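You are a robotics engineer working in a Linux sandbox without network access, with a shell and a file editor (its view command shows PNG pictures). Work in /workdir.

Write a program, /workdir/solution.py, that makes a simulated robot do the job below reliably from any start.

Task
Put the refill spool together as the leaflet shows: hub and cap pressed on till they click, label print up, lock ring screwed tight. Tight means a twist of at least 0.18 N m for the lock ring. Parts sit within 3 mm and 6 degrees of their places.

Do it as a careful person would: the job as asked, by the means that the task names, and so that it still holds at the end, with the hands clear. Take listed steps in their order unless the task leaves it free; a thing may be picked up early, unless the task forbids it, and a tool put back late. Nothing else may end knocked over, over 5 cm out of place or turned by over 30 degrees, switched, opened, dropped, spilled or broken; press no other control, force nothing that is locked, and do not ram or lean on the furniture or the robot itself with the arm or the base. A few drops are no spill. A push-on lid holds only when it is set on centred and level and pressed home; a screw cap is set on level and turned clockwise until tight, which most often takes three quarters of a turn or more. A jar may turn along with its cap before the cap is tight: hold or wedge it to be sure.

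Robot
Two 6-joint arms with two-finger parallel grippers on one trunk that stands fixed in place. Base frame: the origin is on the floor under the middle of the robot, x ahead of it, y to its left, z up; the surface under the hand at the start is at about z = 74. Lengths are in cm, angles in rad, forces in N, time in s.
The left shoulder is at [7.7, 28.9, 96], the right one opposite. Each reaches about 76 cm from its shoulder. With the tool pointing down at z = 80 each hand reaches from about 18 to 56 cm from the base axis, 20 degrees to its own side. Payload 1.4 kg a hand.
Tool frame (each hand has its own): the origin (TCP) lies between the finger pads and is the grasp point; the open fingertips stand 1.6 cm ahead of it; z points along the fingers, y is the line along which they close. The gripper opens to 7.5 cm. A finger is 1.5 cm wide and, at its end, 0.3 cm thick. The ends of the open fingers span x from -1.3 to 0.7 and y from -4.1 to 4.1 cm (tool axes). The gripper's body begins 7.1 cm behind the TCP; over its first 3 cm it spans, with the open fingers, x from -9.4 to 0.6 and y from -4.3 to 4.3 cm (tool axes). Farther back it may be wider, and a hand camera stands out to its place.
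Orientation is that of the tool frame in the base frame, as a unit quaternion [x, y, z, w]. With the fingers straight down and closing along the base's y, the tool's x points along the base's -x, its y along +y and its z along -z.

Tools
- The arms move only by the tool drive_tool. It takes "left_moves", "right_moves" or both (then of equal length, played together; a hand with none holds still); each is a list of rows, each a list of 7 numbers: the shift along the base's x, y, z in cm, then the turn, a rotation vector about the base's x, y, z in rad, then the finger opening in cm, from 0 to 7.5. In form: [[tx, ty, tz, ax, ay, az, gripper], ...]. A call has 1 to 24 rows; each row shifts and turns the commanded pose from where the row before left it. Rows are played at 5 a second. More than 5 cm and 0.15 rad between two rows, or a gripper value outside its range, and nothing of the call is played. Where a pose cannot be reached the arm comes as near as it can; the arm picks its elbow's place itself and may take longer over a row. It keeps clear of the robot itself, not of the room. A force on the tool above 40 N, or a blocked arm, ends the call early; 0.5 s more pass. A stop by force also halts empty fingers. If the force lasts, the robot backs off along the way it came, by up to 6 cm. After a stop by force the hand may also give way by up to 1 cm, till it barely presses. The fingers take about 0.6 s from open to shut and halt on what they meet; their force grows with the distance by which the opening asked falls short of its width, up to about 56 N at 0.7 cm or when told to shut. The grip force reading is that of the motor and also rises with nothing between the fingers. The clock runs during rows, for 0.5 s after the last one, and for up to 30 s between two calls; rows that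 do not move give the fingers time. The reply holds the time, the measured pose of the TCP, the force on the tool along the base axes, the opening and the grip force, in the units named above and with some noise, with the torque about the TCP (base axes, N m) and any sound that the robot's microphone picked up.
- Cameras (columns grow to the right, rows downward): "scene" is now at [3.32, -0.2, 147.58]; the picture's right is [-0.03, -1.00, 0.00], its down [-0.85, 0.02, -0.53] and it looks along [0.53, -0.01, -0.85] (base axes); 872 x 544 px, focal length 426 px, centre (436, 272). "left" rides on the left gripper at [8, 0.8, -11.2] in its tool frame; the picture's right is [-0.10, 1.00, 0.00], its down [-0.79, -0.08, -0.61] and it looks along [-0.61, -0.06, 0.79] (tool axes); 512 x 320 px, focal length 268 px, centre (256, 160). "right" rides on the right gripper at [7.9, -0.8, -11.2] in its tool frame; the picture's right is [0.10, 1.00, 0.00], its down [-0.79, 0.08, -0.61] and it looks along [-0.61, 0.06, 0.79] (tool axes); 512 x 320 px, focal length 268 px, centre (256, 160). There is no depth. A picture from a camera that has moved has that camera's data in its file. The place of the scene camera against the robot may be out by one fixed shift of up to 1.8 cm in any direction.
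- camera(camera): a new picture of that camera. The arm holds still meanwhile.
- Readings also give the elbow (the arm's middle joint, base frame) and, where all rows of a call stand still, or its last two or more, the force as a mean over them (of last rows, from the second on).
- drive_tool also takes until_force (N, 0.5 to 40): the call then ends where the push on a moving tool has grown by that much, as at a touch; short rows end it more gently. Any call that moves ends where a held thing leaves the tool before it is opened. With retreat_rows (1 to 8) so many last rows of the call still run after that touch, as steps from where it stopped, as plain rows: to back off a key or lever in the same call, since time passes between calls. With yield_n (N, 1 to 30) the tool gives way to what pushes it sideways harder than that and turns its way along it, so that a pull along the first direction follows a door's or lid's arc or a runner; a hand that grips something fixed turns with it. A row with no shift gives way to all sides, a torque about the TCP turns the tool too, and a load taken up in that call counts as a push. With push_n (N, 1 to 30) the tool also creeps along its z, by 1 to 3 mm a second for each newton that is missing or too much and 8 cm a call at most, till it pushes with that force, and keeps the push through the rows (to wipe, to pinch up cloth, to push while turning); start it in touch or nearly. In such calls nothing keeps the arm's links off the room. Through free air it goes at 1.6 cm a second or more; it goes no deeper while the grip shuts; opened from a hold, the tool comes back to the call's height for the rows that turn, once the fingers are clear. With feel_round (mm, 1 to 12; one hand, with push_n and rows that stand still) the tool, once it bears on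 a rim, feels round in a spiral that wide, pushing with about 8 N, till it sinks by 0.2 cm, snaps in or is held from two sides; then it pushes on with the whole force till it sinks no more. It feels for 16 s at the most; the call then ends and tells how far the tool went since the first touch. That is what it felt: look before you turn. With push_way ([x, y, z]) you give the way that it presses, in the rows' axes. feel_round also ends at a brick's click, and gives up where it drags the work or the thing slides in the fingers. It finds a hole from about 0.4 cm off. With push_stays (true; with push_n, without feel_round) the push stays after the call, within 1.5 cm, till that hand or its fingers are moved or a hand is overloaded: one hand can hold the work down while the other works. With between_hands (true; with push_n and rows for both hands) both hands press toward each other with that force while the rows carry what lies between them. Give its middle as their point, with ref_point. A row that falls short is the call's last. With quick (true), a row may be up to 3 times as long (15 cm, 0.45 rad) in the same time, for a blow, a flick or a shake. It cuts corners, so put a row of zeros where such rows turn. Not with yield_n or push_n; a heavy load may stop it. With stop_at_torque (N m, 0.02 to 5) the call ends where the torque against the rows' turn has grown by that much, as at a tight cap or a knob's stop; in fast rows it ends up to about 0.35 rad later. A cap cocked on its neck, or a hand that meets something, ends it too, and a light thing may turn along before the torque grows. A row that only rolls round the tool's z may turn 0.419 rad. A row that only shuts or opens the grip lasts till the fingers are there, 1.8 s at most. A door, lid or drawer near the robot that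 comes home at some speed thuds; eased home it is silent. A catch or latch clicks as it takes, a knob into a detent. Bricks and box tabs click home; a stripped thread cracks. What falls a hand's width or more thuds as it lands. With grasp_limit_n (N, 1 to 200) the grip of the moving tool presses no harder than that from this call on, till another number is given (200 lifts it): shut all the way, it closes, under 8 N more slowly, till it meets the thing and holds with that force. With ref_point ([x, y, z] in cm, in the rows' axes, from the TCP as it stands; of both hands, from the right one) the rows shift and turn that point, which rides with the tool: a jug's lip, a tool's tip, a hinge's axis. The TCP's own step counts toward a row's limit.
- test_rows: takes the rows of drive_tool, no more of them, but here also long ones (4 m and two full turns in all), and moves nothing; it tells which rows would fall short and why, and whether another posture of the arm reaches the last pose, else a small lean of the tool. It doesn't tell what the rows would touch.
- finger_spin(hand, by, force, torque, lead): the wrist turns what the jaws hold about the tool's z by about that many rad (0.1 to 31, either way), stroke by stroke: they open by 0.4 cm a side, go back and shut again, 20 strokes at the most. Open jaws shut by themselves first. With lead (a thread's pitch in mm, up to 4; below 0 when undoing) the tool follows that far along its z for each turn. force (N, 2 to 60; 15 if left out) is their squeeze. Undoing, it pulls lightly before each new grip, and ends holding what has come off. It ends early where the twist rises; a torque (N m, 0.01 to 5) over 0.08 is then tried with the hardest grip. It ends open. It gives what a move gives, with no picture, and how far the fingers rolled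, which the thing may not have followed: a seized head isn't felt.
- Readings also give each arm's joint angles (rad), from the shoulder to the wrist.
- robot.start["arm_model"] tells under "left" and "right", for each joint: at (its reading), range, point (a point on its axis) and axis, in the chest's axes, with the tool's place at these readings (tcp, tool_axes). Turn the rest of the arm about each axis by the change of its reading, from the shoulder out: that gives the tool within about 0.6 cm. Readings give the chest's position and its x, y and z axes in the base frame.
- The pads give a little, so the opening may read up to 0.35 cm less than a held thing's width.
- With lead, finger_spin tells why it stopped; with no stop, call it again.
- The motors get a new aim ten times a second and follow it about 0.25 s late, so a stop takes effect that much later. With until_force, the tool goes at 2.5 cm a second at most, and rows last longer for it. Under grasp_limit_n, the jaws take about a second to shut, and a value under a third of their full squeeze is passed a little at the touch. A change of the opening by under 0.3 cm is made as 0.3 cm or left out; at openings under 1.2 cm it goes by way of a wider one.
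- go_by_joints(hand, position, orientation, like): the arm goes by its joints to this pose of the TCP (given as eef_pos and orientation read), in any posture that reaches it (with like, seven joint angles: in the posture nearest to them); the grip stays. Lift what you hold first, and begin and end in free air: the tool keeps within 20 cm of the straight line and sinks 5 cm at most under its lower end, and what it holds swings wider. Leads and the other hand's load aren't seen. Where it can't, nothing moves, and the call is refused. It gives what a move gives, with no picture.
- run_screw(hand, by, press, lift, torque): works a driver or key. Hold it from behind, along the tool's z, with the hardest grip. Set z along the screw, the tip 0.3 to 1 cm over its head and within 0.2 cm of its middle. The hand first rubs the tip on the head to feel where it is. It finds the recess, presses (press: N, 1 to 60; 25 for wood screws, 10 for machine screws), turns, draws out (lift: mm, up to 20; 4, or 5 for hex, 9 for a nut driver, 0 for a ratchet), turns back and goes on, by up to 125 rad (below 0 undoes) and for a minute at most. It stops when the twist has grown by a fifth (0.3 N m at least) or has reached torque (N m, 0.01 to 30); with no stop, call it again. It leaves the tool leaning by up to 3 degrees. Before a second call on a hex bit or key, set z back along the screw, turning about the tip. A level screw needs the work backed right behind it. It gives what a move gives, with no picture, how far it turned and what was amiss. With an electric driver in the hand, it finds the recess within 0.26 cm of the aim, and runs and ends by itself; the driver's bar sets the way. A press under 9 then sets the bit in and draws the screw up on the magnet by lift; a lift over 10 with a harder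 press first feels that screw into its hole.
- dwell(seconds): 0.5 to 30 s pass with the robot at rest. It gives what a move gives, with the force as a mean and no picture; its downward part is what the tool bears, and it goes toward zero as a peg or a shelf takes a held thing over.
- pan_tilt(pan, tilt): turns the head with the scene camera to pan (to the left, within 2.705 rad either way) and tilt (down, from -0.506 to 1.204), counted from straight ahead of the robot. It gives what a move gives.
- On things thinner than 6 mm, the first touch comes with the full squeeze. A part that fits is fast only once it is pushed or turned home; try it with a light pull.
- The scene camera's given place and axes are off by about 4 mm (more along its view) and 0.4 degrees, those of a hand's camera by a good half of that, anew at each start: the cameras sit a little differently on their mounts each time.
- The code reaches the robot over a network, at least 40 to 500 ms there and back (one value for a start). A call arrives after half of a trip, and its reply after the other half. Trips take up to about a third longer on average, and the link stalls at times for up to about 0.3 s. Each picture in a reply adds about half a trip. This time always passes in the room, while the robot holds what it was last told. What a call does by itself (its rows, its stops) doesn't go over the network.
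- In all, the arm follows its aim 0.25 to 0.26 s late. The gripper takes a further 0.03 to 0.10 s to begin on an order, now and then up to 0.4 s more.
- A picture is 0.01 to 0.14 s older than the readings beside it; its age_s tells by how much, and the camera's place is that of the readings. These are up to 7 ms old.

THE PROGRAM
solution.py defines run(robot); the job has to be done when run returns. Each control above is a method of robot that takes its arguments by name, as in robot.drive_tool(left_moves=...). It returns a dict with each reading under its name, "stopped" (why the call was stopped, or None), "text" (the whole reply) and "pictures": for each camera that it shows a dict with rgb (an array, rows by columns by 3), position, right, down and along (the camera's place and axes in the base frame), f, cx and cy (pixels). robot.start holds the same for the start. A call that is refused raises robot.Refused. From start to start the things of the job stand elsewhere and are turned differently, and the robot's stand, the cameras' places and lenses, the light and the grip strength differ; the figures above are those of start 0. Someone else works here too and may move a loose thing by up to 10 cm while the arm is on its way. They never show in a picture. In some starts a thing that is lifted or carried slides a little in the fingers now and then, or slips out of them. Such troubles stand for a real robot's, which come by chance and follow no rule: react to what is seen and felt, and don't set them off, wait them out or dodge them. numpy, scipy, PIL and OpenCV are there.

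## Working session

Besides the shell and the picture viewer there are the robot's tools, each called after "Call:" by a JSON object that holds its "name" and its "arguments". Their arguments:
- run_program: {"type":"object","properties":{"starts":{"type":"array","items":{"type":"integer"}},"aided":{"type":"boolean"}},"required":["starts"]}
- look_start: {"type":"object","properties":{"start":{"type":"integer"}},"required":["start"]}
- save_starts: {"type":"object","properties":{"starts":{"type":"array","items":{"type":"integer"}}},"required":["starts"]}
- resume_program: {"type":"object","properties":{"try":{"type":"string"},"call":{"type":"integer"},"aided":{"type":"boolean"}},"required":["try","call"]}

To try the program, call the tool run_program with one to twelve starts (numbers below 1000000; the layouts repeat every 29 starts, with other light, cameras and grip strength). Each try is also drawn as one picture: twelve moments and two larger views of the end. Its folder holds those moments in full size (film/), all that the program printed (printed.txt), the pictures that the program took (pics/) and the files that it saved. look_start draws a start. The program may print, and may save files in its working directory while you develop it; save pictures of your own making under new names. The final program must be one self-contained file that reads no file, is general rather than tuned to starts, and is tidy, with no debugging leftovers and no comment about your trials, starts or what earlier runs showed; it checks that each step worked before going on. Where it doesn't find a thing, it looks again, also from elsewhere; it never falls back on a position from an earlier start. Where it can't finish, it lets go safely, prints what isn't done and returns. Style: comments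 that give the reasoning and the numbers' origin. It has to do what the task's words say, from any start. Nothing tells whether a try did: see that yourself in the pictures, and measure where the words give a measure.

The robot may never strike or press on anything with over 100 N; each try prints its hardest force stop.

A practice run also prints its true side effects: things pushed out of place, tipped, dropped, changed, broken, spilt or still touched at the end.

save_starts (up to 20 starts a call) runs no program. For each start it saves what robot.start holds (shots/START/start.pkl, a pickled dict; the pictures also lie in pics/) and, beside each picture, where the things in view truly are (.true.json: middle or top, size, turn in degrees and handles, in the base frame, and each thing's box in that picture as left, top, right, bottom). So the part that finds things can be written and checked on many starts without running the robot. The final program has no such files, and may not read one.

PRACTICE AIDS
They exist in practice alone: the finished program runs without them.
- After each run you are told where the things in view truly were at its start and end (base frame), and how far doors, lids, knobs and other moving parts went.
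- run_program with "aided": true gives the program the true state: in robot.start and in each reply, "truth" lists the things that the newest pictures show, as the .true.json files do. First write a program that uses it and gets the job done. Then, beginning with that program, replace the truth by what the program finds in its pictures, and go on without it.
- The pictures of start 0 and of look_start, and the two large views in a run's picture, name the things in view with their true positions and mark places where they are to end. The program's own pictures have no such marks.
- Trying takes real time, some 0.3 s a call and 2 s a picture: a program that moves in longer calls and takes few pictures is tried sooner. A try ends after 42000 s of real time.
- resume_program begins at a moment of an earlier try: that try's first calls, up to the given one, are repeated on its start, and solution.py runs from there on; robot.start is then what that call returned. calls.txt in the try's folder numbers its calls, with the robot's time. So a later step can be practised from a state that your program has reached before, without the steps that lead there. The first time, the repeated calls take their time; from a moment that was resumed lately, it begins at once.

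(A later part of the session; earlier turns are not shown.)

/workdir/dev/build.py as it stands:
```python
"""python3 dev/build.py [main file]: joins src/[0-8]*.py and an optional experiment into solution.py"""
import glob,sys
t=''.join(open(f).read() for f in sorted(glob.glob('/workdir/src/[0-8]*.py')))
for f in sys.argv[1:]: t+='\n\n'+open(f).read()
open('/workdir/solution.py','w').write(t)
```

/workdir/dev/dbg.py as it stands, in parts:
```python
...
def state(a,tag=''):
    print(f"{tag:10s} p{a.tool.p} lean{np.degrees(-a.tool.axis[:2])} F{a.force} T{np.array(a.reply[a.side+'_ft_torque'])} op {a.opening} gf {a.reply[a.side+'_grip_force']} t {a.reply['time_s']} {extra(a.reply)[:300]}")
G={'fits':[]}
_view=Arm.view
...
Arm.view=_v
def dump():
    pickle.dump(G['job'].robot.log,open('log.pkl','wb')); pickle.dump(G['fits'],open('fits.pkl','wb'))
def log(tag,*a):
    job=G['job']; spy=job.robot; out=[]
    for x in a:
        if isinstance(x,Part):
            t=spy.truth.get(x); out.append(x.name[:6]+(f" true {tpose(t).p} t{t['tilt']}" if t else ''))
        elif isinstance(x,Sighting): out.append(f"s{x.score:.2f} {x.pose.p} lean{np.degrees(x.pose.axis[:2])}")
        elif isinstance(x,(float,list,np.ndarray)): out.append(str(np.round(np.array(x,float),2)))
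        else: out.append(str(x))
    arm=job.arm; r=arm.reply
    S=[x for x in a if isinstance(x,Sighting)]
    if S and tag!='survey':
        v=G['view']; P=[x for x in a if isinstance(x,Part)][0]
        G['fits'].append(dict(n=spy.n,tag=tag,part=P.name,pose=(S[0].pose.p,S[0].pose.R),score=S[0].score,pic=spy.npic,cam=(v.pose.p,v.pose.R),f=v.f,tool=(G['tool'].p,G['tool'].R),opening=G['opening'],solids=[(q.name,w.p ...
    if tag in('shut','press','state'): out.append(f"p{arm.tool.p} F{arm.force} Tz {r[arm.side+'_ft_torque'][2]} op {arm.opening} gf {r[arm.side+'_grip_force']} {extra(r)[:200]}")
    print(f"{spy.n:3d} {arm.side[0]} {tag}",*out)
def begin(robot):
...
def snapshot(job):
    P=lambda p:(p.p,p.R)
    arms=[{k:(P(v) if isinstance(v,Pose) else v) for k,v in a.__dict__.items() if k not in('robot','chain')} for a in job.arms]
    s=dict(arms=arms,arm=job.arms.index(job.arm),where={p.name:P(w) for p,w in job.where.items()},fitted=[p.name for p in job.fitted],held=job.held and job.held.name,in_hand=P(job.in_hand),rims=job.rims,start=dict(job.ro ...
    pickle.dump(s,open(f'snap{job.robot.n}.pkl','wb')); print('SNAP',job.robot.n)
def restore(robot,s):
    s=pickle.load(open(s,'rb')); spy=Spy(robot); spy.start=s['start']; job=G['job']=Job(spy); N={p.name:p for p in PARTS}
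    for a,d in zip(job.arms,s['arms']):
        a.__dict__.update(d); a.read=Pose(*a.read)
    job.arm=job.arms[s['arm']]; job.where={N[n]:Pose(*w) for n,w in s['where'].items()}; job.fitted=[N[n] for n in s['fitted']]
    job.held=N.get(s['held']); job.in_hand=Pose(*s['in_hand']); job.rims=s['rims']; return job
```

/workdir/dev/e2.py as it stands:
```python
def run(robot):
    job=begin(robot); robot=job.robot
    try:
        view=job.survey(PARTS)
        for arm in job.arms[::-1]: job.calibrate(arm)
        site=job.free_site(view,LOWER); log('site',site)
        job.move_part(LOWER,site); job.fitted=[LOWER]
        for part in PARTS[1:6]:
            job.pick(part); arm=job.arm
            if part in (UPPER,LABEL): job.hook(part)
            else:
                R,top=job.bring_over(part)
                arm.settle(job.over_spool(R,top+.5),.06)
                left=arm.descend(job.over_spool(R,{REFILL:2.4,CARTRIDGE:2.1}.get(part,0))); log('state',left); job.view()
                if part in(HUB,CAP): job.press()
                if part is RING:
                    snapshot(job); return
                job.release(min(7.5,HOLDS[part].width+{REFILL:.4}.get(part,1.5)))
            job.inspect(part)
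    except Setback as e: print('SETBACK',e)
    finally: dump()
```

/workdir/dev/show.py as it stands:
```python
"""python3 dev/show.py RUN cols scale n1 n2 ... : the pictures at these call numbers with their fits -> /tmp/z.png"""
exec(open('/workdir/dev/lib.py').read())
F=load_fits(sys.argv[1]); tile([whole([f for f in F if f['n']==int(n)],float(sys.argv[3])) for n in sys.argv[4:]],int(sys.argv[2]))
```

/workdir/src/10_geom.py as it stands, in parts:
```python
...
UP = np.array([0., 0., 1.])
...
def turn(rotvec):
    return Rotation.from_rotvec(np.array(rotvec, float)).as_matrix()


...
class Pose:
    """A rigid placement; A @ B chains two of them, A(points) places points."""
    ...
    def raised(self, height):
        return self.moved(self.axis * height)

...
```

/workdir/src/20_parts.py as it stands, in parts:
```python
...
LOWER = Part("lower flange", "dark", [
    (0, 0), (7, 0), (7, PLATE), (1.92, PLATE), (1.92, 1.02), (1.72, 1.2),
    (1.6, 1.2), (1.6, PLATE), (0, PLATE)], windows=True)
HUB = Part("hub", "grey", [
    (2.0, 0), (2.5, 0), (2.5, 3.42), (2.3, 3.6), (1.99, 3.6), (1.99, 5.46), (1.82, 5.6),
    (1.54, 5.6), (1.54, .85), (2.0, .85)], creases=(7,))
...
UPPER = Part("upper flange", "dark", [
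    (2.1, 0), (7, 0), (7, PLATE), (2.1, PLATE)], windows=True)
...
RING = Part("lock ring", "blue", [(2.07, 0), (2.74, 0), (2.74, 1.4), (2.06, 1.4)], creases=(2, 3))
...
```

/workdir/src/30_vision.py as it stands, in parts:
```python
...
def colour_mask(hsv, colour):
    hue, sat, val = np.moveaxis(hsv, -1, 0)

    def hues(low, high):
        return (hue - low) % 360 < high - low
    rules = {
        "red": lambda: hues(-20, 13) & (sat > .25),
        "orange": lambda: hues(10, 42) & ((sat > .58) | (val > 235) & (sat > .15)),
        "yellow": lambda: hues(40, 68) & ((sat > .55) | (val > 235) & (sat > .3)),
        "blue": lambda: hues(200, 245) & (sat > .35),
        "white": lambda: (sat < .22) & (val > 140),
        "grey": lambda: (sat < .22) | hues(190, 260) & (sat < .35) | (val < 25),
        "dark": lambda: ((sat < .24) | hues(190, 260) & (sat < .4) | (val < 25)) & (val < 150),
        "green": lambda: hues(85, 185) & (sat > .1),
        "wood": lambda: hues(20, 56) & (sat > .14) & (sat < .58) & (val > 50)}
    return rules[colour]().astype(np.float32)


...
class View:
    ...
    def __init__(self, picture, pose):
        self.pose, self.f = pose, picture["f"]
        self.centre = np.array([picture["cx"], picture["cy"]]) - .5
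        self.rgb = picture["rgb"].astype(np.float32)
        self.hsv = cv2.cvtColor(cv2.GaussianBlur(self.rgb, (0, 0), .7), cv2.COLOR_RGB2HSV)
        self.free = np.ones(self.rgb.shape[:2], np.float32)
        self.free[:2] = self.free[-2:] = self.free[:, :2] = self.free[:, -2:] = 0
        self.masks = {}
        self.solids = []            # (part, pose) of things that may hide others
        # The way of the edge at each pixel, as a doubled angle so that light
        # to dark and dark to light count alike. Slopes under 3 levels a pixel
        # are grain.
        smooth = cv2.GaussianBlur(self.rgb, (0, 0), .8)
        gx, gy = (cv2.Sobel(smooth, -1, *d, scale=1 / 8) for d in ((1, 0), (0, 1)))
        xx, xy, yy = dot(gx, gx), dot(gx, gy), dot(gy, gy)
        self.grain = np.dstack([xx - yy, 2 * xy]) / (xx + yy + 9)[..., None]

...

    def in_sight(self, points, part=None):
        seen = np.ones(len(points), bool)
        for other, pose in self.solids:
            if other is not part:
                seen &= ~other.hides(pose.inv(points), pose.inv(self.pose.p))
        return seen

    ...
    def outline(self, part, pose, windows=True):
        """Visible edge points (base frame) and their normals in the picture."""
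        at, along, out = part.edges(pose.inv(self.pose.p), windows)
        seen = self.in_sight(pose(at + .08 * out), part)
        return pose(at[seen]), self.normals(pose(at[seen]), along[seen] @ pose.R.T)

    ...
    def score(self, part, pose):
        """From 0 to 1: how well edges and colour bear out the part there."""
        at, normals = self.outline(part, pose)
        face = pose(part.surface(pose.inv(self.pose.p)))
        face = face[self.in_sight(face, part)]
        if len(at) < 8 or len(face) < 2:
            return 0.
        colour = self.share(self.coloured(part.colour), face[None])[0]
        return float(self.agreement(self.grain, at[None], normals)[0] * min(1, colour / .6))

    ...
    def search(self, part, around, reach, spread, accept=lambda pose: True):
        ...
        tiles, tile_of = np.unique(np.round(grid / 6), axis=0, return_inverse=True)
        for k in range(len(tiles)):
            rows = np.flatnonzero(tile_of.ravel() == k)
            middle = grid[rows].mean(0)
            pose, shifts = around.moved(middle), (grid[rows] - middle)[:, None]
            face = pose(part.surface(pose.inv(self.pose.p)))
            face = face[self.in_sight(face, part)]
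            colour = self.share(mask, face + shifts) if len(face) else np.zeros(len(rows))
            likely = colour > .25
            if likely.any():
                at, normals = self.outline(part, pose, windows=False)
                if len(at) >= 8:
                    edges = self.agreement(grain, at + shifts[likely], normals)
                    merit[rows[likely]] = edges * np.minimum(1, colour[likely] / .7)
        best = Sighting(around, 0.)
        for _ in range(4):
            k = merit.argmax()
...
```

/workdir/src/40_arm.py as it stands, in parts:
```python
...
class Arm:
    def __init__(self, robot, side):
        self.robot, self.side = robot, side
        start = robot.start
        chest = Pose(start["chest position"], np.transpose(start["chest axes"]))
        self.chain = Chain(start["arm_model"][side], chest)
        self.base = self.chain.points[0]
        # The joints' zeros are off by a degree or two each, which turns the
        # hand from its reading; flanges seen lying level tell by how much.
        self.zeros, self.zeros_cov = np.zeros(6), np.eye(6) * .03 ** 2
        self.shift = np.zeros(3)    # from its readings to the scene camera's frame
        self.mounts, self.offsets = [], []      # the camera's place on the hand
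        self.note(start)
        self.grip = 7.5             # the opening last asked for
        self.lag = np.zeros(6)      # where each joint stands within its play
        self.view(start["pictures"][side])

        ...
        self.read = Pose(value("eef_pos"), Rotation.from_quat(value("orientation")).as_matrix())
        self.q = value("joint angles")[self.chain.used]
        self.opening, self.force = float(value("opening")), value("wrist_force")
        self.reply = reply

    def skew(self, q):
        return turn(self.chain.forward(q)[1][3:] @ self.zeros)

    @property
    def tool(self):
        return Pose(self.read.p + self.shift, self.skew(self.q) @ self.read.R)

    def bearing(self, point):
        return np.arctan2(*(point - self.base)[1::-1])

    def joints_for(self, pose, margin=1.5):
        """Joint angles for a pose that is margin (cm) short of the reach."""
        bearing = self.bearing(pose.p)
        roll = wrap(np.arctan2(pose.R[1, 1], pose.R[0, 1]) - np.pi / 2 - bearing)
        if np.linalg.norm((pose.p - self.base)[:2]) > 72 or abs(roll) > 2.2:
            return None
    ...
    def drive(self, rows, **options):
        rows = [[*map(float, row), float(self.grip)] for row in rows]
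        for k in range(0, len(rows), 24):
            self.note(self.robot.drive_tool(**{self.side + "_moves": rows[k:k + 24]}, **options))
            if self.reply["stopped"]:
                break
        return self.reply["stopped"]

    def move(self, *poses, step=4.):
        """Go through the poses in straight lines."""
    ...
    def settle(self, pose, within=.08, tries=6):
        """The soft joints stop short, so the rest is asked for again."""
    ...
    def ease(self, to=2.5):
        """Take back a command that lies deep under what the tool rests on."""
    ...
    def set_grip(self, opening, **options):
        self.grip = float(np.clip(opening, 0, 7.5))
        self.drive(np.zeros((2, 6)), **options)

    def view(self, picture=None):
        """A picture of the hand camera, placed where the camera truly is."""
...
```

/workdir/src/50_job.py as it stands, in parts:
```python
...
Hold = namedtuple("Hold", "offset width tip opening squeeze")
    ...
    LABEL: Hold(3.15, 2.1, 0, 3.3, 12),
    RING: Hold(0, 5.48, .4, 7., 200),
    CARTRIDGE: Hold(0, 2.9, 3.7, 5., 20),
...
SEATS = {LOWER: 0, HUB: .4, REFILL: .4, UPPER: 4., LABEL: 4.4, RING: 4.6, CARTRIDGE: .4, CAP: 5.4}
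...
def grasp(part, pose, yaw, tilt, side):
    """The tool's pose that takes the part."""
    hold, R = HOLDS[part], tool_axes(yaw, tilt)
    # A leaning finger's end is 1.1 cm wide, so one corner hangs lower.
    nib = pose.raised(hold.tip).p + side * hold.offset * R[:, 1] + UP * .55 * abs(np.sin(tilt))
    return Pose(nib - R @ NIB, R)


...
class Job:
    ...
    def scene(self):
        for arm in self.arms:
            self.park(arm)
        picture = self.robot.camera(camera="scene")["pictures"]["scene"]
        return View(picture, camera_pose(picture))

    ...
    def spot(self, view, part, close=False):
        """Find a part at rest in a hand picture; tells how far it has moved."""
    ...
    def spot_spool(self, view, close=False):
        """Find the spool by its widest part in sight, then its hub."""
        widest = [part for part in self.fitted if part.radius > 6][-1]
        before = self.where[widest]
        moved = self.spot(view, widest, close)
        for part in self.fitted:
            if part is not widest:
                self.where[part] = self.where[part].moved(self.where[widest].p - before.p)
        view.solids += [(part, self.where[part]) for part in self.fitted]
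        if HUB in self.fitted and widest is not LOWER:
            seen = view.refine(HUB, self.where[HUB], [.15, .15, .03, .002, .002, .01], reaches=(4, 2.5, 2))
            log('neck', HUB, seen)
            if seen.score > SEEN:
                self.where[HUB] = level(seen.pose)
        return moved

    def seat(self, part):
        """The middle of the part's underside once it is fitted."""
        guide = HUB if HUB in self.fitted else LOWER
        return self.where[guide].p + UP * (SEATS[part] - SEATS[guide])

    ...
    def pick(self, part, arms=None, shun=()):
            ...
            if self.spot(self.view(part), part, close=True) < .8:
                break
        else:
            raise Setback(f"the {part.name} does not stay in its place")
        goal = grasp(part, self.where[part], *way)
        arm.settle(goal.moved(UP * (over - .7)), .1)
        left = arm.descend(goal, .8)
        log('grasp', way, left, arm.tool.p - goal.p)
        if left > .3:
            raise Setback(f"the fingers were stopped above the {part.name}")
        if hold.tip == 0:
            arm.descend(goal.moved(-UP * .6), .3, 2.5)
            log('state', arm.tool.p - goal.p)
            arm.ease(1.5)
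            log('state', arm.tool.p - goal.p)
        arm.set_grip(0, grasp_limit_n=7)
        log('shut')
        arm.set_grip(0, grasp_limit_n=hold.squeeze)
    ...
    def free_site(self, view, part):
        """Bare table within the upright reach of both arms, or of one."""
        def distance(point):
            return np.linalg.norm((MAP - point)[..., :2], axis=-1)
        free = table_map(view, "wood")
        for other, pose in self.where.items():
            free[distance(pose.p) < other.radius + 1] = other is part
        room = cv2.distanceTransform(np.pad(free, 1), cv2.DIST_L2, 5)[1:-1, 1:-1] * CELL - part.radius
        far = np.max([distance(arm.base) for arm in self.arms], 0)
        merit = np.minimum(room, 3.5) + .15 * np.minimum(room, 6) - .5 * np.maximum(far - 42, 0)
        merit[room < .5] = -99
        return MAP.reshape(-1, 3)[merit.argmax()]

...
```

Call:
{"name": "run_program", "arguments": {"starts": [3,2], "aided": true}}

```text
start 3: the program ran to its end; ended at 370 s after 298 calls; force stops 0; side effects: rs tray r is still touched; picture: runs/012_start3/film.png
truly, at the start (base frame, cm): lower flange middle [50.5, 5.2, 74.6], turned 67.0 degrees; filament refill middle [52.6, 47.9, 76.2], turned -86.0 degrees; upper flange middle [53.9, -15.5, 76.4], turned -87.0 degrees; label ring middle [44.3, -28.0, 76.3], turned -87.0 degrees; desiccant cartridge middle [50.8, 36.0, 76.8], turned -102.0 degrees; refill hub middle [41.4, 40.3, 77.2], turned 79.0 degrees; lock ring middle [40.2, -10.9, 75.1], turned 152.0 degrees; hub cap middle [65.0, -31.5, 75.2], turned -103.0 degrees; flange tray middle [50.1, -20.5, 75.1], turned -87.0 degrees; refill tray middle [49.9, 43.2, 74.6], turned -86.0 degrees
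truly, at the end (base frame, cm): lower flange middle [29.3, 1.5, 74.6], turned -27.0 degrees; filament refill middle [29.2, 1.6, 76.2], turned -129.0 degrees; upper flange middle [29.3, 1.6, 78.5], turned -28.0 degrees; label ring middle [29.3, 1.4, 78.8], turned -32.0 degrees; desiccant cartridge middle [50.8, 36.0, 76.8], turned -102.0 degrees; refill hub middle [29.3, 1.5, 77.3], turned 16.0 degrees; lock ring middle [40.2, -10.9, 75.1], turned 152.0 degrees; flange tray middle [50.1, -20.5, 75.1], turned -87.0 degrees; refill tray middle [49.9, 43.2, 74.6], turned -86.0 degrees; refill spool leaflet middle [77.5, 10.0, 87.3], turned -90.0 degrees; near end flap middle [40.0, 83.5, 74.1], turned to 150.0 degrees (shut 0.0, open 170.0)
truly, parts that move: near end flap turns from 0 (shut) to 170 (open) degrees: 150 at the start, 150 to 150 on the way, 150 at the end
[-6.9  6.1]
226 r state [-0.1   0.09 -0.13] p[33.81  0.12 81.97] F[-0.7 -0.5  0.4] Tz -0.04 op 4.83 gf 48.6 
227 r load upper  true [29.   1.7 78.4] t10 s0.88 [30.87  3.05 79.83] lean[-6.79  6.17]
233 r spot upper  true [29.3  1.6 78.3] t0 s0.88 [30.95  3.09 78.28] lean[ 0.4  -0.22]
233 r neck hub true [29.3  1.5 74.5] t0 s0.85 [30.88  2.87 74.67] lean[-0.01 -0.01]
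233 r inspect upper  true [29.3  1.6 78.3] t0 s0.94 [30.95  3.09 78.28] lean[ 0.51 -0.18] [0.08 0.22 0.  ]
237 r spot label  true [ 44.3 -28.   76.2] t0 s0.98 [ 46.08 -27.7   76.09] lean[0.52 0.31]
243 r spot label  true [ 44.3 -28.   76.2] t0 s0.96 [ 46.16 -27.56  75.95] lean[0.63 0.57]
246 r grasp [ 0.07  0.   -1.  ] -0.03 [-0.06 -0.2  -0.03]
249 r state [-0.07 -0.06 -0.43] p[ 46.3  -30.77  77.12] F[ 2.3 -0.3  5. ] Tz -0.06 op 3.28 gf 0.1 
250 r state [-0.09 -0.04 -0.36] p[ 46.28 -30.75  77.19] F[ 0.6 -0.4  1.3] Tz -0.02 op 3.28 gf 0.0 
251 r shut p[ 46.28 -30.63  77.22] F[ 1.2 -0.2  1.4] Tz 0.0 op 2.18 gf 4.6 
252 r shut p[ 46.28 -30.63  77.22] F[2.  0.1 2. ] Tz 0.01 op 2.12 gf 13.5 
254 r load label  true [ 44.1 -28.   78.7] t0 s0.94 [ 46.21 -27.47  78.31] lean[0.29 0.68]
258 r load label  true [23.4  5.6 83.4] t1 s0.92 [25.09  7.11 83.42] lean[-0.38 -0.1 ]
258 r spot upper  true [29.3  1.6 78.3] t0 s0.83 [30.96  3.11 78.26] lean[ 0.21 -0.44]
258 r neck hub true [29.3  1.5 74.5] t0 s0.85 [30.85  2.95 74.63] lean[0.01 0.01]
260 r load label  true [29.   1.6 81.9] t0 s0.93 [30.87  3.03 81.85] lean[-0.11  0.11]
267 r load label  true [29.   1.4 80.4] t9 s0.98 [30.79  2.96 81.1 ] lean[-7.71  5.11]
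277 r state 0.07 p[33.08  1.52 82.09] F[0.2 0.  0. ] Tz -0.01 op 2.12 gf 13.1 
278 r load label  true [29.1  1.7 79.5] t9 s0.97 [30.88  3.23 80.13] lean[-7.62  4.89]
281 r state [ 0.05 -0.13 -0.19] p[33.37  1.01 81.84] F[-0.8 -1.3  0.3] Tz -0.04 op 2.12 gf 13.6 
282 r load label  true [29.3  1.4 79.3] t9 s0.92 [31.16  2.76 79.93] lean[-7.77  4.3 ]
287 r spot upper  true [29.3  1.6 78.3] t0 s0.80 [31.01  3.11 78.29] lean[ 0.34 -0.36]
287 r neck hub true [29.3  1.5 74.5] t0 s0.77 [30.9   2.91 74.67] lean[-0.   -0.01]
287 r inspect label  true [29.3  1.4 78.7] t0 s0.98 [31.04  2.95 78.64] lean[ 0.8  -0.19] [ 0.14  0.04 -0.03]
291 r spot lock r true [ 40.2 -10.9  74.4] t0 s0.94 [42.33 -9.91 74.02] lean[-0.06 -0.39]
294 r spot lock r true [ 40.2 -10.9  74.4] t0 s0.91 [42.23 -9.57 74.01] lean[-0.03 -0.55]
298 r grasp [ 1.  0. -1.] 0.36 [ 0.01 -0.02  0.36]
SETBACK the fingers were stopped above the lock ring

start 2: the program ran to its end; ended at 242 s after 191 calls; force stops 0; side effects: rs flange is still touched; picture: runs/012_start2/film.png
truly, at the start (base frame, cm): lower flange middle [52.4, 10.8, 74.6], turned -161.0 degrees; filament refill middle [58.6, 48.3, 76.2], turned -88.0 degrees; upper flange middle [61.8, -14.7, 76.4], turned -91.0 degrees; label ring middle [51.4, -26.4, 76.3], turned -91.0 degrees; desiccant cartridge middle [55.4, 37.1, 76.8], turned 105.0 degrees; refill hub middle [45.9, 42.0, 77.2], turned 150.0 degrees; lock ring middle [34.3, -14.8, 74.7], turned -55.0 degrees; hub cap middle [59.9, -30.3, 75.3], turned -148.0 degrees; flange tray middle [57.7, -19.4, 75.1], turned -91.0 degrees; refill tray middle [55.7, 43.7, 74.6], turned -88.0 degrees
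truly, at the end (base frame, cm): lower flange middle [33.2, 2.6, 74.6], turned -136.0 degrees; filament refill middle [33.3, 2.7, 76.2], turned -85.0 degrees; upper flange middle [29.3, 12.1, 82.5], turned -74.0 degrees; label ring middle [51.4, -26.4, 76.3], turned -91.0 degrees; desiccant cartridge middle [55.4, 37.1, 76.8], turned 105.0 degrees; refill hub middle [33.2, 2.6, 77.2], turned 82.0 degrees; lock ring middle [34.3, -14.8, 74.7], turned -55.0 degrees; hub cap middle [59.9, -30.3, 75.3], turned -148.0 degrees; refill tray middle [55.7, 43.7, 74.6], turned -88.0 degrees; flange tray middle [57.7, -19.4, 75.1], turned -91.0 degrees
truly, parts that move: near end flap turns from 0 (shut) to 170 (open) degrees: 150 at the start, 150 to 150 on the way, 150 at the end
.97]
 96 l press p[31.97  2.47 77.53] F[0.3 0.7 8.9] Tz 0.0 op 4.87 gf 48.7 
 97 l press p[31.98  2.42 77.34] F[-0.2  1.2 18.9] Tz -0.04 op 4.87 gf 49.0 
 98 l press p[31.92  2.4  77.12] F[-2.9  3.3 27.2] Tz -0.05 op 4.87 gf 48.2 heard: snap
106 l spot lower  true [32.8  1.6 74. ] t0 s0.65 [32.17  2.41 74.03] lean[-0.02  0.21]
106 l inspect hub true [32.8  1.6 74.4] t0 s0.85 [32.17  2.44 74.57] lean[-0.18  0.62] [-0.    0.03  0.14]
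110 l spot refill true [58.6 48.3 74.4] t0 s0.90 [58.43 49.9  74.21] lean[-0.09 -0.32]
112 l spot refill true [58.6 48.3 74.4] t0 s0.90 [58.42 49.69 74.26] lean[-0.38  0.06]
120 l grasp [-1.15  0.   -1.  ] -0.02 [-0.25 -0.11 -0.02]
121 l shut p[54.47 47.93 78.21] F[1.6 0.9 2.2] Tz 0.08 op 3.97 gf 4.7 
122 l shut p[54.37 47.93 78.19] F[-4.4 -0.8 -1.1] Tz -0.01 op 3.69 gf 51.8 
124 l load refill true [58.4 47.7 76.4] t1 s0.90 [58.04 49.4  76.66] lean[1.19 0.39]
129 l load refill true [40.5  6.6 82.5] t1 s0.92 [39.96  7.7  82.7 ] lean[-0.62 -1.17]
129 l spot lower  true [32.8  1.6 74. ] t0 s0.61 [32.19  2.55 73.95] lean[-0.07 -0.08]
132 l load refill true [32.9  1.9 81.2] t0 s0.92 [32.16  2.65 81.49] lean[ 0.03 -0.32]
146 l state -0.11 p[28.27  0.57 80.53] F[ 0.9 -0.9 -2.5] Tz 0.02 op 3.69 gf 52.0 
147 l load refill true [32.7  1.9 76.5] t0 s0.83 [31.98  2.78 76.65] lean[ 0.37 -0.49]
153 l spot refill true [33.3  2.7 74.4] t0 s0.73 [32.69  3.51 74.48] lean[-0.11  0.11]
153 l neck hub true [33.2  2.6 74.4] t0 s0.88 [32.64  3.43 74.46] lean[-0.01 -0.  ]
153 l inspect refill true [33.3  2.7 74.4] t0 s0.95 [32.69  3.51 74.49] lean[-0.1   0.15] [0.05 0.08 0.03]
159 r spot upper  true [ 61.8 -14.7  76.2] t0 s0.81 [ 61.69 -13.34  76.16] lean[-0.23  0.12]
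163 r spot upper  true [ 61.8 -14.7  76.2] t0 s0.83 [ 61.68 -13.4   76.13] lean[-0.18  0.01]
173 r grasp [ 0.04  0.42 -1.  ] -0.06 [ 0.03 -0.03 -0.06]
177 r state [ 0.05 -0.03 -0.16] p[ 61.25 -18.    77.66] F[-2.8  0.2  4. ] Tz 0.08 op 6.11 gf 0.1 
181 r state [ 0.07  0.01 -0.1 ] p[ 61.27 -17.96  77.72] F[-1.1 -0.3  1. ] Tz 0.0 op 6.11 gf 0.1 
182 r shut p[ 61.26 -17.96  77.72] F[-0.3 -0.5  0.7] Tz 0.0 op 4.96 gf 7.8 
183 r shut p[ 61.29 -17.95  77.72] F[-0.3 -0.3  0. ] Tz 0.03 op 4.8 gf 50.1 
186 r load upper  true [ 61.7 -14.7  79.2] t0 s0.87 [ 61.73 -13.47  79.27] lean[-0.29  0.12]
191 r load upper  true [29.3 12.1 81.9] t2 s0.93 [29.39 12.85 82.5 ] lean[1.37 1.38]
191 r spot refill true [33.3  2.7 74.4] t0 s0.31 [33.63  3.35 74.54] lean[ 1.21 -0.59]
SETBACK the refill is not in sight
```

```bash
cd /workdir
python3 dev/show.py 012_start2 3 1 129 191 147; cp /tmp/z.png /tmp/z1.png; python3 dev/show.py 012_start3 3 1 258 291 294; python3 -c "
from PIL import Image; import numpy as np
Image.fromarray(np.vstack([np.array(Image.open(f)) for f in('/tmp/z1.png','/tmp/z.png')])).save('/tmp/z.png')"; grep -h -A3 "calib" runs/012*/printed.txt | grep -v spot| cut -c1-140
```

```text
  8 r calib upper  true [ 61.8 -14.7  76.2] t0 s0.79 [ 61.63 -14.98  75.65] lean[2.41 0.75]
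 11 r calib upper  true [ 61.8 -14.7  76.2] t0 s0.77 [ 61.92 -15.15  76.1 ] lean[-0.4  -0.05]
 11 r zeros [ 1.17 -1.98  1.99] [-0.38  1.33  0.13] [-0.15 -0.32  0.05]
 17 l calib lower  true [52.4 10.8 74. ] t0 s0.84 [52.54  9.88 74.2 ] lean[-0.65  1.61]
 22 l calib lower  true [52.4 10.8 74. ] t0 s0.84 [52.51 10.6  74.14] lean[-0.1   0.09]
 22 l zeros [1.46 1.09 0.61] [-0.35  1.26 -0.12] [0.13 0.36 0.06]
 22 l site [32.   2.5 74.6]
--
  8 r calib upper  true [ 53.9 -15.5  76.2] t0 s0.81 [ 54.44 -15.2   76.66] lean[-2.29  0.76]
 11 r calib upper  true [ 53.9 -15.5  76.2] t0 s0.79 [ 54.05 -14.96  76.73] lean[ 0.01 -0.27]
 11 r zeros [ 0.01  2.33 -0.5 ] [ 1.97  0.36 -0.53] [0.1  0.11 0.2 ]
 17 l calib lower  true [50.5  5.2 74. ] t0 s0.86 [50.66  4.85 74.27] lean[-0.54  0.18]
 22 l calib lower  true [50.5  5.2 74. ] t0 s0.86 [50.81  5.13 74.12] lean[ 0.17 -0.04]
 22 l zeros [ 0.05  0.51 -1.24] [ 1.97  1.07 -0.13] [ 0.24  0.25 -0.07]
 22 l site [32.   2.5 74.6]
```

View /tmp/z.png

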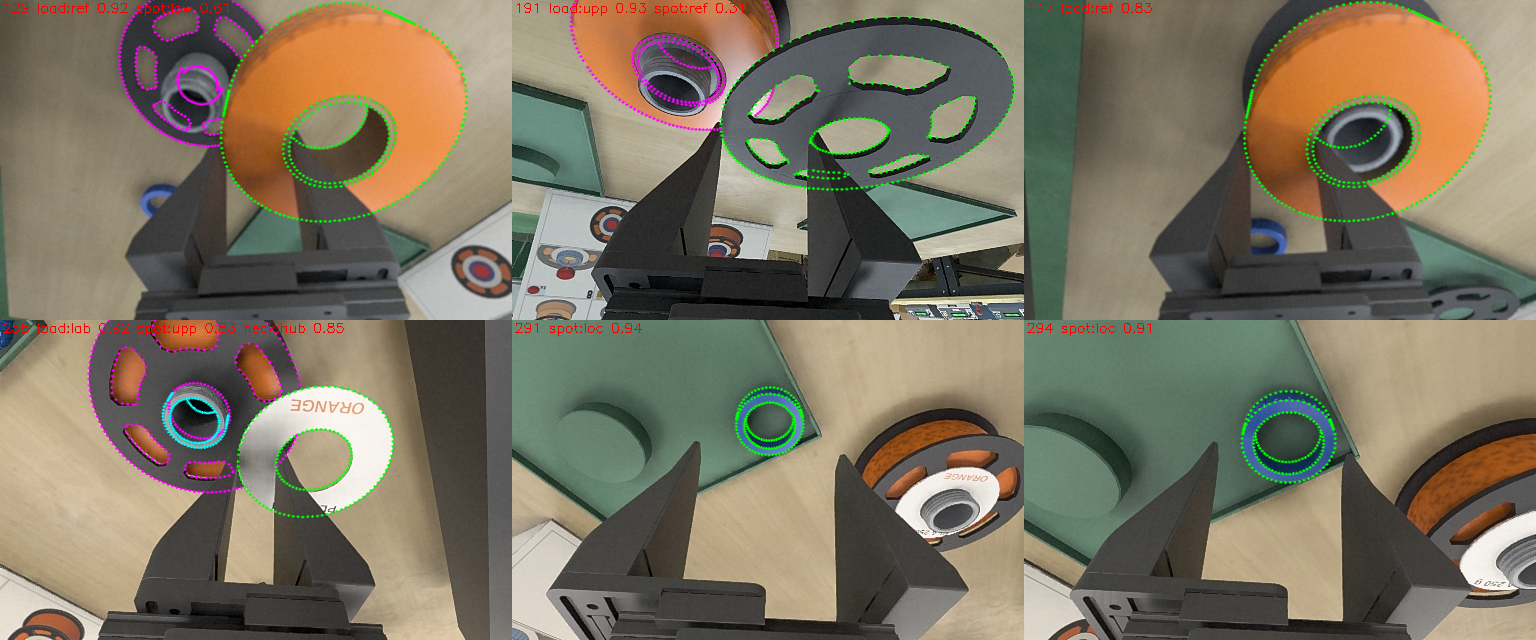

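```bash
cd /workdir; python3 - <<'E'
p='src/30_vision.py'; t=open(p).read()
t=t.replace('''        self.solids = []            # (part, pose) of things that may hide others
''','''        self.solids = []            # (part, pose) of things that may hide others
        self.riders = []            # (part, height over the thing that is sought)
''')
t=t.replace('''    def in_sight(self, points, part=None):
        seen = np.ones(len(points), bool)
        for other, pose in self.solids:
''','''    def in_sight(self, points, part, place):
        seen = np.ones(len(points), bool)
        for other, pose in self.solids + [(p, place.raised(h)) for p, h in self.riders]:
''').replace("self.in_sight(pose(at + .08 * out), part)","self.in_sight(pose(at + .08 * out), part, pose)").replace("self.in_sight(face, part)]","self.in_sight(face, part, pose)]")
t=t.replace("[0] * min(1, colour / .6))","[0] * min(1, .35 + 1.3 * colour))").replace("likely = colour > .25","likely = colour > .2")
t=t.replace('hues(10, 42) & ((sat > .58) | (val > 235) & (sat > .15))','hues(3, 42) & ((sat > .58) | (val > 225) & (sat > .12))')
open(p,'w').write(t)
p='src/50_job.py'; t=open(p).read()
t=t.replace('''        moved = self.spot(view, widest, close)
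''','''        view.riders = [(part, SEATS[part] - SEATS[widest]) for part in self.fitted
                       if SEATS[part] + part.height > SEATS[widest] + widest.height]
        moved = self.spot(view, widest, close)
        view.riders = []
''').replace("RING: Hold(0, 5.48, .4, 7., 200)","RING: Hold(0, 5.48, .85, 6.8, 200)")
t=t.replace("merit = np.minimum(room, 3.5) + .15 * np.minimum(room, 6) - .5 * np.maximum(far - 42, 0)","merit = np.minimum(room, 3) + .3 * np.minimum(room, 6) - .5 * np.maximum(far - 43, 0)")
t=t.replace("        if left > .3:\n","        if left > .35:\n")
open(p,'w').write(t)
p='src/40_arm.py'; t=open(p).read()
t=t.replace("        self.base = self.chain.points[0]\n","").replace('''    def bearing(self''','''    @property
    def base(self):
        return self.chain.points[0] + self.shift

    def bearing(self''')
open(p,'w').write(t)
p='dev/dbg.py'; t=open(p).read()
t=t.replace("for q,w in v.solids],","for q,w in v.solids]+[(q.name,S[0].pose.raised(h).p,S[0].pose.R) for q,h in v.riders],")
t=t.replace("def dump():\n","def dump():\n    open('debug.txt','w').write(''.join(G['out']))\n").replace("G={'fits':[]}","G={'fits':[],'out':[]}").replace("""    print(f"{spy.n:3d} {arm.side[0]} {tag}",*out)""","""    G['out'].append(' '.join([f"{spy.n:3d} {arm.side[0]} {tag}",*out])+'\\n')""")
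open(p,'w').write(t)
E
python3 dev/build.py dev/dbg.py dev/e2.py
```

```text
(no output)
```

Call:
{"name": "run_program", "arguments": {"starts": [3,2], "aided": true}}

```text
start 3: the program ran to its end; ended at 395 s after 326 calls; force stops 0; side effects: rs ring is still touched; picture: runs/013_start3/film.png
truly, at the start (base frame, cm): lower flange middle [50.5, 5.2, 74.6], turned 67.0 degrees; filament refill middle [52.6, 47.9, 76.2], turned -86.0 degrees; upper flange middle [53.9, -15.5, 76.4], turned -87.0 degrees; label ring middle [44.3, -28.0, 76.3], turned -87.0 degrees; desiccant cartridge middle [50.8, 36.0, 76.8], turned -102.0 degrees; refill hub middle [41.4, 40.3, 77.2], turned 79.0 degrees; lock ring middle [40.2, -10.9, 75.1], turned 152.0 degrees; hub cap middle [65.0, -31.5, 75.2], turned -103.0 degrees; flange tray middle [50.1, -20.5, 75.1], turned -87.0 degrees; refill tray middle [49.9, 43.2, 74.6], turned -86.0 degrees
truly, at the end (base frame, cm): lower flange middle [31.1, 4.4, 74.6], turned -19.0 degrees; filament refill middle [31.1, 4.5, 76.2], turned -124.0 degrees; upper flange middle [31.1, 4.6, 78.5], turned -18.0 degrees; label ring middle [31.1, 4.5, 78.8], turned -30.0 degrees; desiccant cartridge middle [50.8, 36.0, 76.8], turned -102.0 degrees; refill hub middle [31.1, 4.5, 77.3], turned 23.0 degrees; lock ring middle [31.1, 4.6, 80.5], turned -113.0 degrees; hub cap middle [65.0, -31.5, 75.2], turned -103.0 degrees; flange tray middle [50.1, -20.5, 75.1], turned -87.0 degrees; refill tray middle [49.9, 43.2, 74.6], turned -86.0 degrees; near end flap middle [40.0, 83.5, 74.1], turned to 150.0 degrees (shut 0.0, open 170.0)
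truly, parts that move: near end flap turns from 0 (shut) to 170 (open) degrees: 150 at the start, 150 to 150 on the way, 150 at the end
SNAP 326

start 2: the program ran to its end; ended at 362 s after 321 calls; force stops 0; side effects: rs ring is still touched; picture: runs/013_start2/film.png
truly, at the start (base frame, cm): lower flange middle [52.4, 10.8, 74.6], turned -161.0 degrees; filament refill middle [58.6, 48.3, 76.2], turned -88.0 degrees; upper flange middle [61.8, -14.7, 76.4], turned -91.0 degrees; label ring middle [51.4, -26.4, 76.3], turned -91.0 degrees; desiccant cartridge middle [55.4, 37.1, 76.8], turned 105.0 degrees; refill hub middle [45.9, 42.0, 77.2], turned 150.0 degrees; lock ring middle [34.3, -14.8, 74.7], turned -55.0 degrees; hub cap middle [59.9, -30.3, 75.3], turned -148.0 degrees; flange tray middle [57.7, -19.4, 75.1], turned -91.0 degrees; refill tray middle [55.7, 43.7, 74.6], turned -88.0 degrees
truly, at the end (base frame, cm): lower flange middle [32.7, 1.1, 74.6], turned -126.0 degrees; filament refill middle [32.7, 1.2, 76.2], turned -83.0 degrees; upper flange middle [32.7, 1.1, 78.4], turned -65.0 degrees; label ring middle [32.7, 1.2, 78.7], turned -48.0 degrees; desiccant cartridge middle [55.4, 37.1, 76.8], turned 105.0 degrees; refill hub middle [32.7, 1.1, 77.2], turned 90.0 degrees; lock ring middle [32.7, 1.1, 80.4], turned -37.0 degrees; flange tray middle [57.7, -19.4, 75.1], turned -91.0 degrees; refill tray middle [55.7, 43.7, 74.6], turned -88.0 degrees
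truly, parts that move: near end flap turns from 0 (shut) to 170 (open) degrees: 150 at the start, 150 to 150 on the way, 150 at the end
SNAP 321
```

```bash
cd /workdir
cat > dev/e3.py <<'E'
def run(robot):
    job=restore(robot,'/workdir/runs/013_start2/snap321.pkl'); robot=job.robot; arm=job.arm
    def show(tag):
        state(arm,tag); arm.view(); T=robot.truth
        print('      ring',T[RING]['centre'],T[RING]['yaw'],'tilt',T[RING]['tilt'],'hub',T[HUB]['centre'][:2],T[HUB]['yaw'],'upper',T[UPPER]['yaw'],'q6',arm.q[5])
    try:
        show('rest')
        for stroke in range(5):
            arm.drive([[0,0,0,0,0,-.2]]*9,push_n=6,stop_at_torque=.3); show('turn')
            if arm.reply['stopped']: break
            arm.ease(); arm.set_grip(6.8)
            T=arm.tool; arm.drive([[0,0,0,0,0,.3]]*6); arm.settle(Pose(T.p,turn(UP*1.8)@T.R),.1)
            arm.set_grip(0,grasp_limit_n=200)
    finally: dump()
E
python3 dev/build.py dev/dbg.py dev/e3.py
```

```text
(no output)
```

Call:
{"name": "resume_program", "arguments": {"try": "013_start2", "call": 321, "aided": true}}

```text
start 2: the program crashed; ended at 403 s after 36 calls; force stops 0; side effects: rs label is still touched; rs ring is still touched; picture: runs/014_start2/film.png
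truly, at the start (base frame, cm): lower flange middle [52.4, 10.8, 74.6], turned -161.0 degrees; filament refill middle [58.6, 48.3, 76.2], turned -88.0 degrees; upper flange middle [61.8, -14.7, 76.4], turned -91.0 degrees; label ring middle [51.4, -26.4, 76.3], turned -91.0 degrees; desiccant cartridge middle [55.4, 37.1, 76.8], turned 105.0 degrees; refill hub middle [45.9, 42.0, 77.2], turned 150.0 degrees; lock ring middle [34.3, -14.8, 74.7], turned -55.0 degrees; hub cap middle [59.9, -30.3, 75.3], turned -148.0 degrees; flange tray middle [57.7, -19.4, 75.1], turned -91.0 degrees; refill tray middle [55.7, 43.7, 74.6], turned -88.0 degrees
truly, at the end (base frame, cm): lower flange middle [32.6, 1.1, 74.6], turned -126.0 degrees; filament refill middle [32.6, 1.0, 76.2], turned -84.0 degrees; upper flange middle [32.7, 0.9, 78.6], turned -129.0 degrees; label ring middle [32.7, 1.0, 78.9], turned -107.0 degrees; desiccant cartridge middle [55.4, 37.1, 76.8], turned 105.0 degrees; refill hub middle [32.7, 1.0, 77.3], turned 25.0 degrees; lock ring middle [32.8, 0.9, 80.3], turned 17.0 degrees; hub cap middle [59.9, -30.3, 75.3], turned -148.0 degrees; flange tray middle [57.7, -19.4, 75.1], turned -91.0 degrees; refill tray middle [55.7, 43.7, 74.6], turned -88.0 degrees
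rest       p[32.84  2.03 82.17] lean[ 0.  -0.1] F[0.9 2.  7.6] T[-0.01  0.05  0.04] op 5.33 gf 48.4 t 361.8 
      ring [32.7, 1.1, 80.4] -37.0 tilt 0 hub [32.7, 1.1] 90.0 upper -65.0 q6 0.066
turn       p[32.76  1.34 81.84] lean[ 0.55 -3.68] F[ 1.5 -1.3  7.9] T[-0.25  0.06  0.02] op 5.33 gf 48.2 t 364.8 heard: pop
      ring [32.6, 0.9, 80.4] -139.0 tilt 2 hub [32.6, 1.1] 84.0 upper -72.0 q6 1.733
turn       p[32.6   1.46 81.42] lean[ 1.73 -7.4 ] F[-0.1 -0.2  6. ] T[-0.34  0.03  0.05] op 5.33 gf 51.7 t 377.1 
      ring [32.6, 0.7, 80.5] 117.0 tilt 5 hub [32.7, 0.9] 48.0 upper -107.0 q6 1.698
turn       p[32.43  1.57 80.74] lean[  2.83 -12.03] F[ 2.4 -0.4  4.9] T[-0.28  0.11  0.04] op 5.36 gf 51.4 t 390.2 
      ring [32.5, 0.7, 80.4] 14.0 tilt 5 hub [32.6, 0.9] 22.0 upper -132.0 q6 1.665
Traceback (most recent call last):
  File "solution.py", line 1201, in run
    arm.drive([[0,0,0,0,0,-.2]]*9,push_n=6,stop_at_torque=.3); show('turn')
    ~~~~~~~~~^^^^^^^^^^^^^^^^^^^^^^^^^^^^^^^^^^^^^^^^^^^^^^^^
  File "solution.py", line 594, in drive
    self.note(self.robot.drive_tool(**{self.side + "_moves": rows[k:k + 24]}, **options))
              ~~~~~~~~~~~~~~~~~~~~~^^^^^^^^^^^^^^^^^^^^^^^^^^^^^^^^^^^^^^^^^^^^^^^^^^^^^
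  File "solution.py", line 1146, in f
    r=getattr(s.r,name)(**k); s.see(r); s.n+=1; s.npic+=name=='camera'; s.log.append((name,k,{a:b for a,b in r.items() if a!='pictures'})); return r
Refused: row 1 steps farther than a row can; nothing moved
```

```bash
cd /workdir; cat > dev/e3.py <<'E'
def run(robot):
    job=restore(robot,'/workdir/runs/013_start2/snap321.pkl'); robot=job.robot; arm=job.arm
    def show(tag):
        state(arm,tag); arm.view(); T=robot.truth
        print('      ring',T[RING]['centre'],T[RING]['yaw'],'tilt',T[RING]['tilt'],'hub',T[HUB]['centre'],T[HUB]['yaw'],'lower',T[LOWER]['yaw'],'q6',arm.q[5])
    try:
        arm.ease(); arm.set_grip(6.8); show('rest')
        c=job.seat(RING); yaw=arm.bearing(c)+.9
        for stroke in range(4):
            g=grasp(RING,Pose(c+UP*.9),yaw,0,0); arm.move(g.moved(UP*.2)); arm.settle(g,.07)
            arm.set_grip(0,grasp_limit_n=7); arm.set_grip(0,grasp_limit_n=30); show('grip')
            for k in range(2):
                arm.drive([np.r_[0,0,0,arm.read.axis*.15]]*6,push_n=4,stop_at_torque=.3); show('turn')
                if arm.reply['stopped']: return
            arm.ease(); arm.set_grip(6.8)
            c[2]=job.seat(RING)[2]+robot.truth[RING]['centre'][2]-80.3
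    finally: dump()
E
python3 dev/build.py dev/dbg.py dev/e3.py; python3 -c "
from PIL import Image
import glob
im=Image.open(sorted(glob.glob('runs/013_start2/pics/*scene.png'))[1]); print(im.size); im.crop((290,110,560,260)).resize((1350,750),Image.BICUBIC).save('/tmp/z.png')"
```

```text
(872, 544)
```

Call:
{"name": "resume_program", "arguments": {"try": "013_start2", "call": 321, "aided": true}}

```text
start 2: the program ran to its end; ended at 438 s after 65 calls; force stops 0; side effects: none; picture: runs/015_start2/film.png
truly, at the start (base frame, cm): lower flange middle [52.4, 10.8, 74.6], turned -161.0 degrees; filament refill middle [58.6, 48.3, 76.2], turned -88.0 degrees; upper flange middle [61.8, -14.7, 76.4], turned -91.0 degrees; label ring middle [51.4, -26.4, 76.3], turned -91.0 degrees; desiccant cartridge middle [55.4, 37.1, 76.8], turned 105.0 degrees; refill hub middle [45.9, 42.0, 77.2], turned 150.0 degrees; lock ring middle [34.3, -14.8, 74.7], turned -55.0 degrees; hub cap middle [59.9, -30.3, 75.3], turned -148.0 degrees; flange tray middle [57.7, -19.4, 75.1], turned -91.0 degrees; refill tray middle [55.7, 43.7, 74.6], turned -88.0 degrees
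truly, at the end (base frame, cm): lower flange middle [32.4, 1.2, 74.6], turned -163.0 degrees; filament refill middle [32.3, 1.3, 76.2], turned -120.0 degrees; upper flange middle [32.3, 1.3, 78.4], turned -109.0 degrees; label ring middle [32.3, 1.3, 78.7], turned -91.0 degrees; desiccant cartridge middle [55.4, 37.1, 76.8], turned 105.0 degrees; refill hub middle [32.4, 1.3, 77.2], turned 47.0 degrees; lock ring middle [32.4, 1.3, 80.1], turned -85.0 degrees; hub cap middle [59.9, -30.3, 75.3], turned -148.0 degrees; flange tray middle [57.7, -19.4, 75.1], turned -91.0 degrees; refill tray middle [55.7, 43.7, 74.6], turned -88.0 degrees
 -37.0 tilt 0 hub [32.7, 1.1, 77.2] 90.0 lower -126.0 q6 0.07
grip       p[32.58  1.89 82.76] lean[-0.03 -0.08] F[0.3 0.2 0.5] T[-0.03  0.02  0.06] op 5.33 gf 28.5 t 375.9 
      ring [32.7, 1.1, 80.4] -37.0 tilt 0 hub [32.7, 1.1, 77.2] 90.0 lower -126.0 q6 -0.787
turn       p[32.45  1.97 82.71] lean[-0.74 -0.2 ] F[ 0.  -0.5  3.7] T[0.16 0.21 0.05] op 5.33 gf 28.4 t 377.9 
      ring [32.2, 1.2, 80.4] -87.0 tilt 0 hub [32.2, 1.2, 77.2] 72.0 lower -144.0 q6 0.03
turn       p[32.57  1.98 82.51] lean[-0.62  0.51] F[2.1 0.9 5.4] T[-0.02  0.    0.05] op 5.33 gf 28.6 t 380.0 
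      ring [32.2, 1.3, 80.3] -139.0 tilt 0 hub [32.2, 1.3, 77.2] 68.0 lower -148.0 q6 0.848
grip       p[32.48  1.79 82.47] lean[ 0.71 -0.1 ] F[-1.3  0.2  1.2] T[ 0.02 -0.02 -0.03] op 5.36 gf 30.1 t 394.0 
      ring [32.4, 1.3, 80.3] -139.0 tilt 0 hub [32.4, 1.3, 77.2] 68.0 lower -148.0 q6 -0.789
turn       p[32.41  1.82 82.38] lean[ 0.32 -0.08] F[ 0.6 -1.2  2.7] T[0.04 0.01 0.06] op 5.36 gf 30.1 t 396.0 
      ring [32.4, 1.2, 80.3] 170.0 tilt 0 hub [32.4, 1.2, 77.2] 65.0 lower -151.0 q6 0.016
turn       p[32.44  1.89 82.24] lean[ 0.6  -0.07] F[1.7 0.5 4.2] T[-0.02  0.    0.06] op 5.36 gf 31.0 t 398.1 
      ring [32.4, 1.2, 80.3] 119.0 tilt 0 hub [32.4, 1.2, 77.2] 65.0 lower -151.0 q6 0.834
grip       p[32.56  1.84 82.59] lean[0.38 0.03] F[1.2 0.6 1.1] T[0.   0.03 0.02] op 5.39 gf 30.7 t 412.7 
      ring [32.6, 1.3, 80.3] 119.0 tilt 0 hub [32.6, 1.3, 77.2] 65.0 lower -151.0 q6 -0.785
turn       p[32.42  1.73 82.51] lean[-0.24 -0.22] F[-2.  -3.9  4.6] T[0.11 0.09 0.06] op 5.39 gf 30.9 t 414.7 
      ring [32.3, 1.1, 80.2] 68.0 tilt 0 hub [32.3, 1.1, 77.2] 60.0 lower -156.0 q6 0.023
turn       p[32.47  1.89 82.36] lean[ 0.04 -0.3 ] F[1.6 2.2 6.4] T[-0.34 -0.01  0.03] op 5.39 gf 30.9 t 416.8 
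      ring [32.3, 1.2, 80.2] 17.0 tilt 0 hub [32.3, 1.2, 77.2] 55.0 lower -161.0 q6 0.846
grip       p[32.43  1.72 82.38] lean[0.27 0.27] F[ 0.8 -0.6  1.6] T[ 0.01  0.05 -0.07] op 5.36 gf 31.1 t 430.1 
      ring [32.5, 1.3, 80.2] 17.0 tilt 0 hub [32.5, 1.3, 77.2] 55.0 lower -161.0 q6 -0.789
turn       p[32.27  1.77 82.28] lean[-0.18  0.19] F[-1.8 -3.   3.3] T[0.03 0.02 0.07] op 5.36 gf 30.8 t 432.1 heard: pop
      ring [32.3, 1.2, 80.1] -33.0 tilt 0 hub [32.3, 1.2, 77.2] 53.0 lower -163.0 q6 0.019
turn       p[32.29  1.95 82.11] lean[-0.07  0.05] F[-0.6  0.   3.5] T[-0.06 -0.03  0.06] op 5.36 gf 30.7 t 434.2 
      ring [32.4, 1.3, 80.1] -85.0 tilt 0 hub [32.4, 1.3, 77.2] 47.0 lower -163.0 q6 0.841
```

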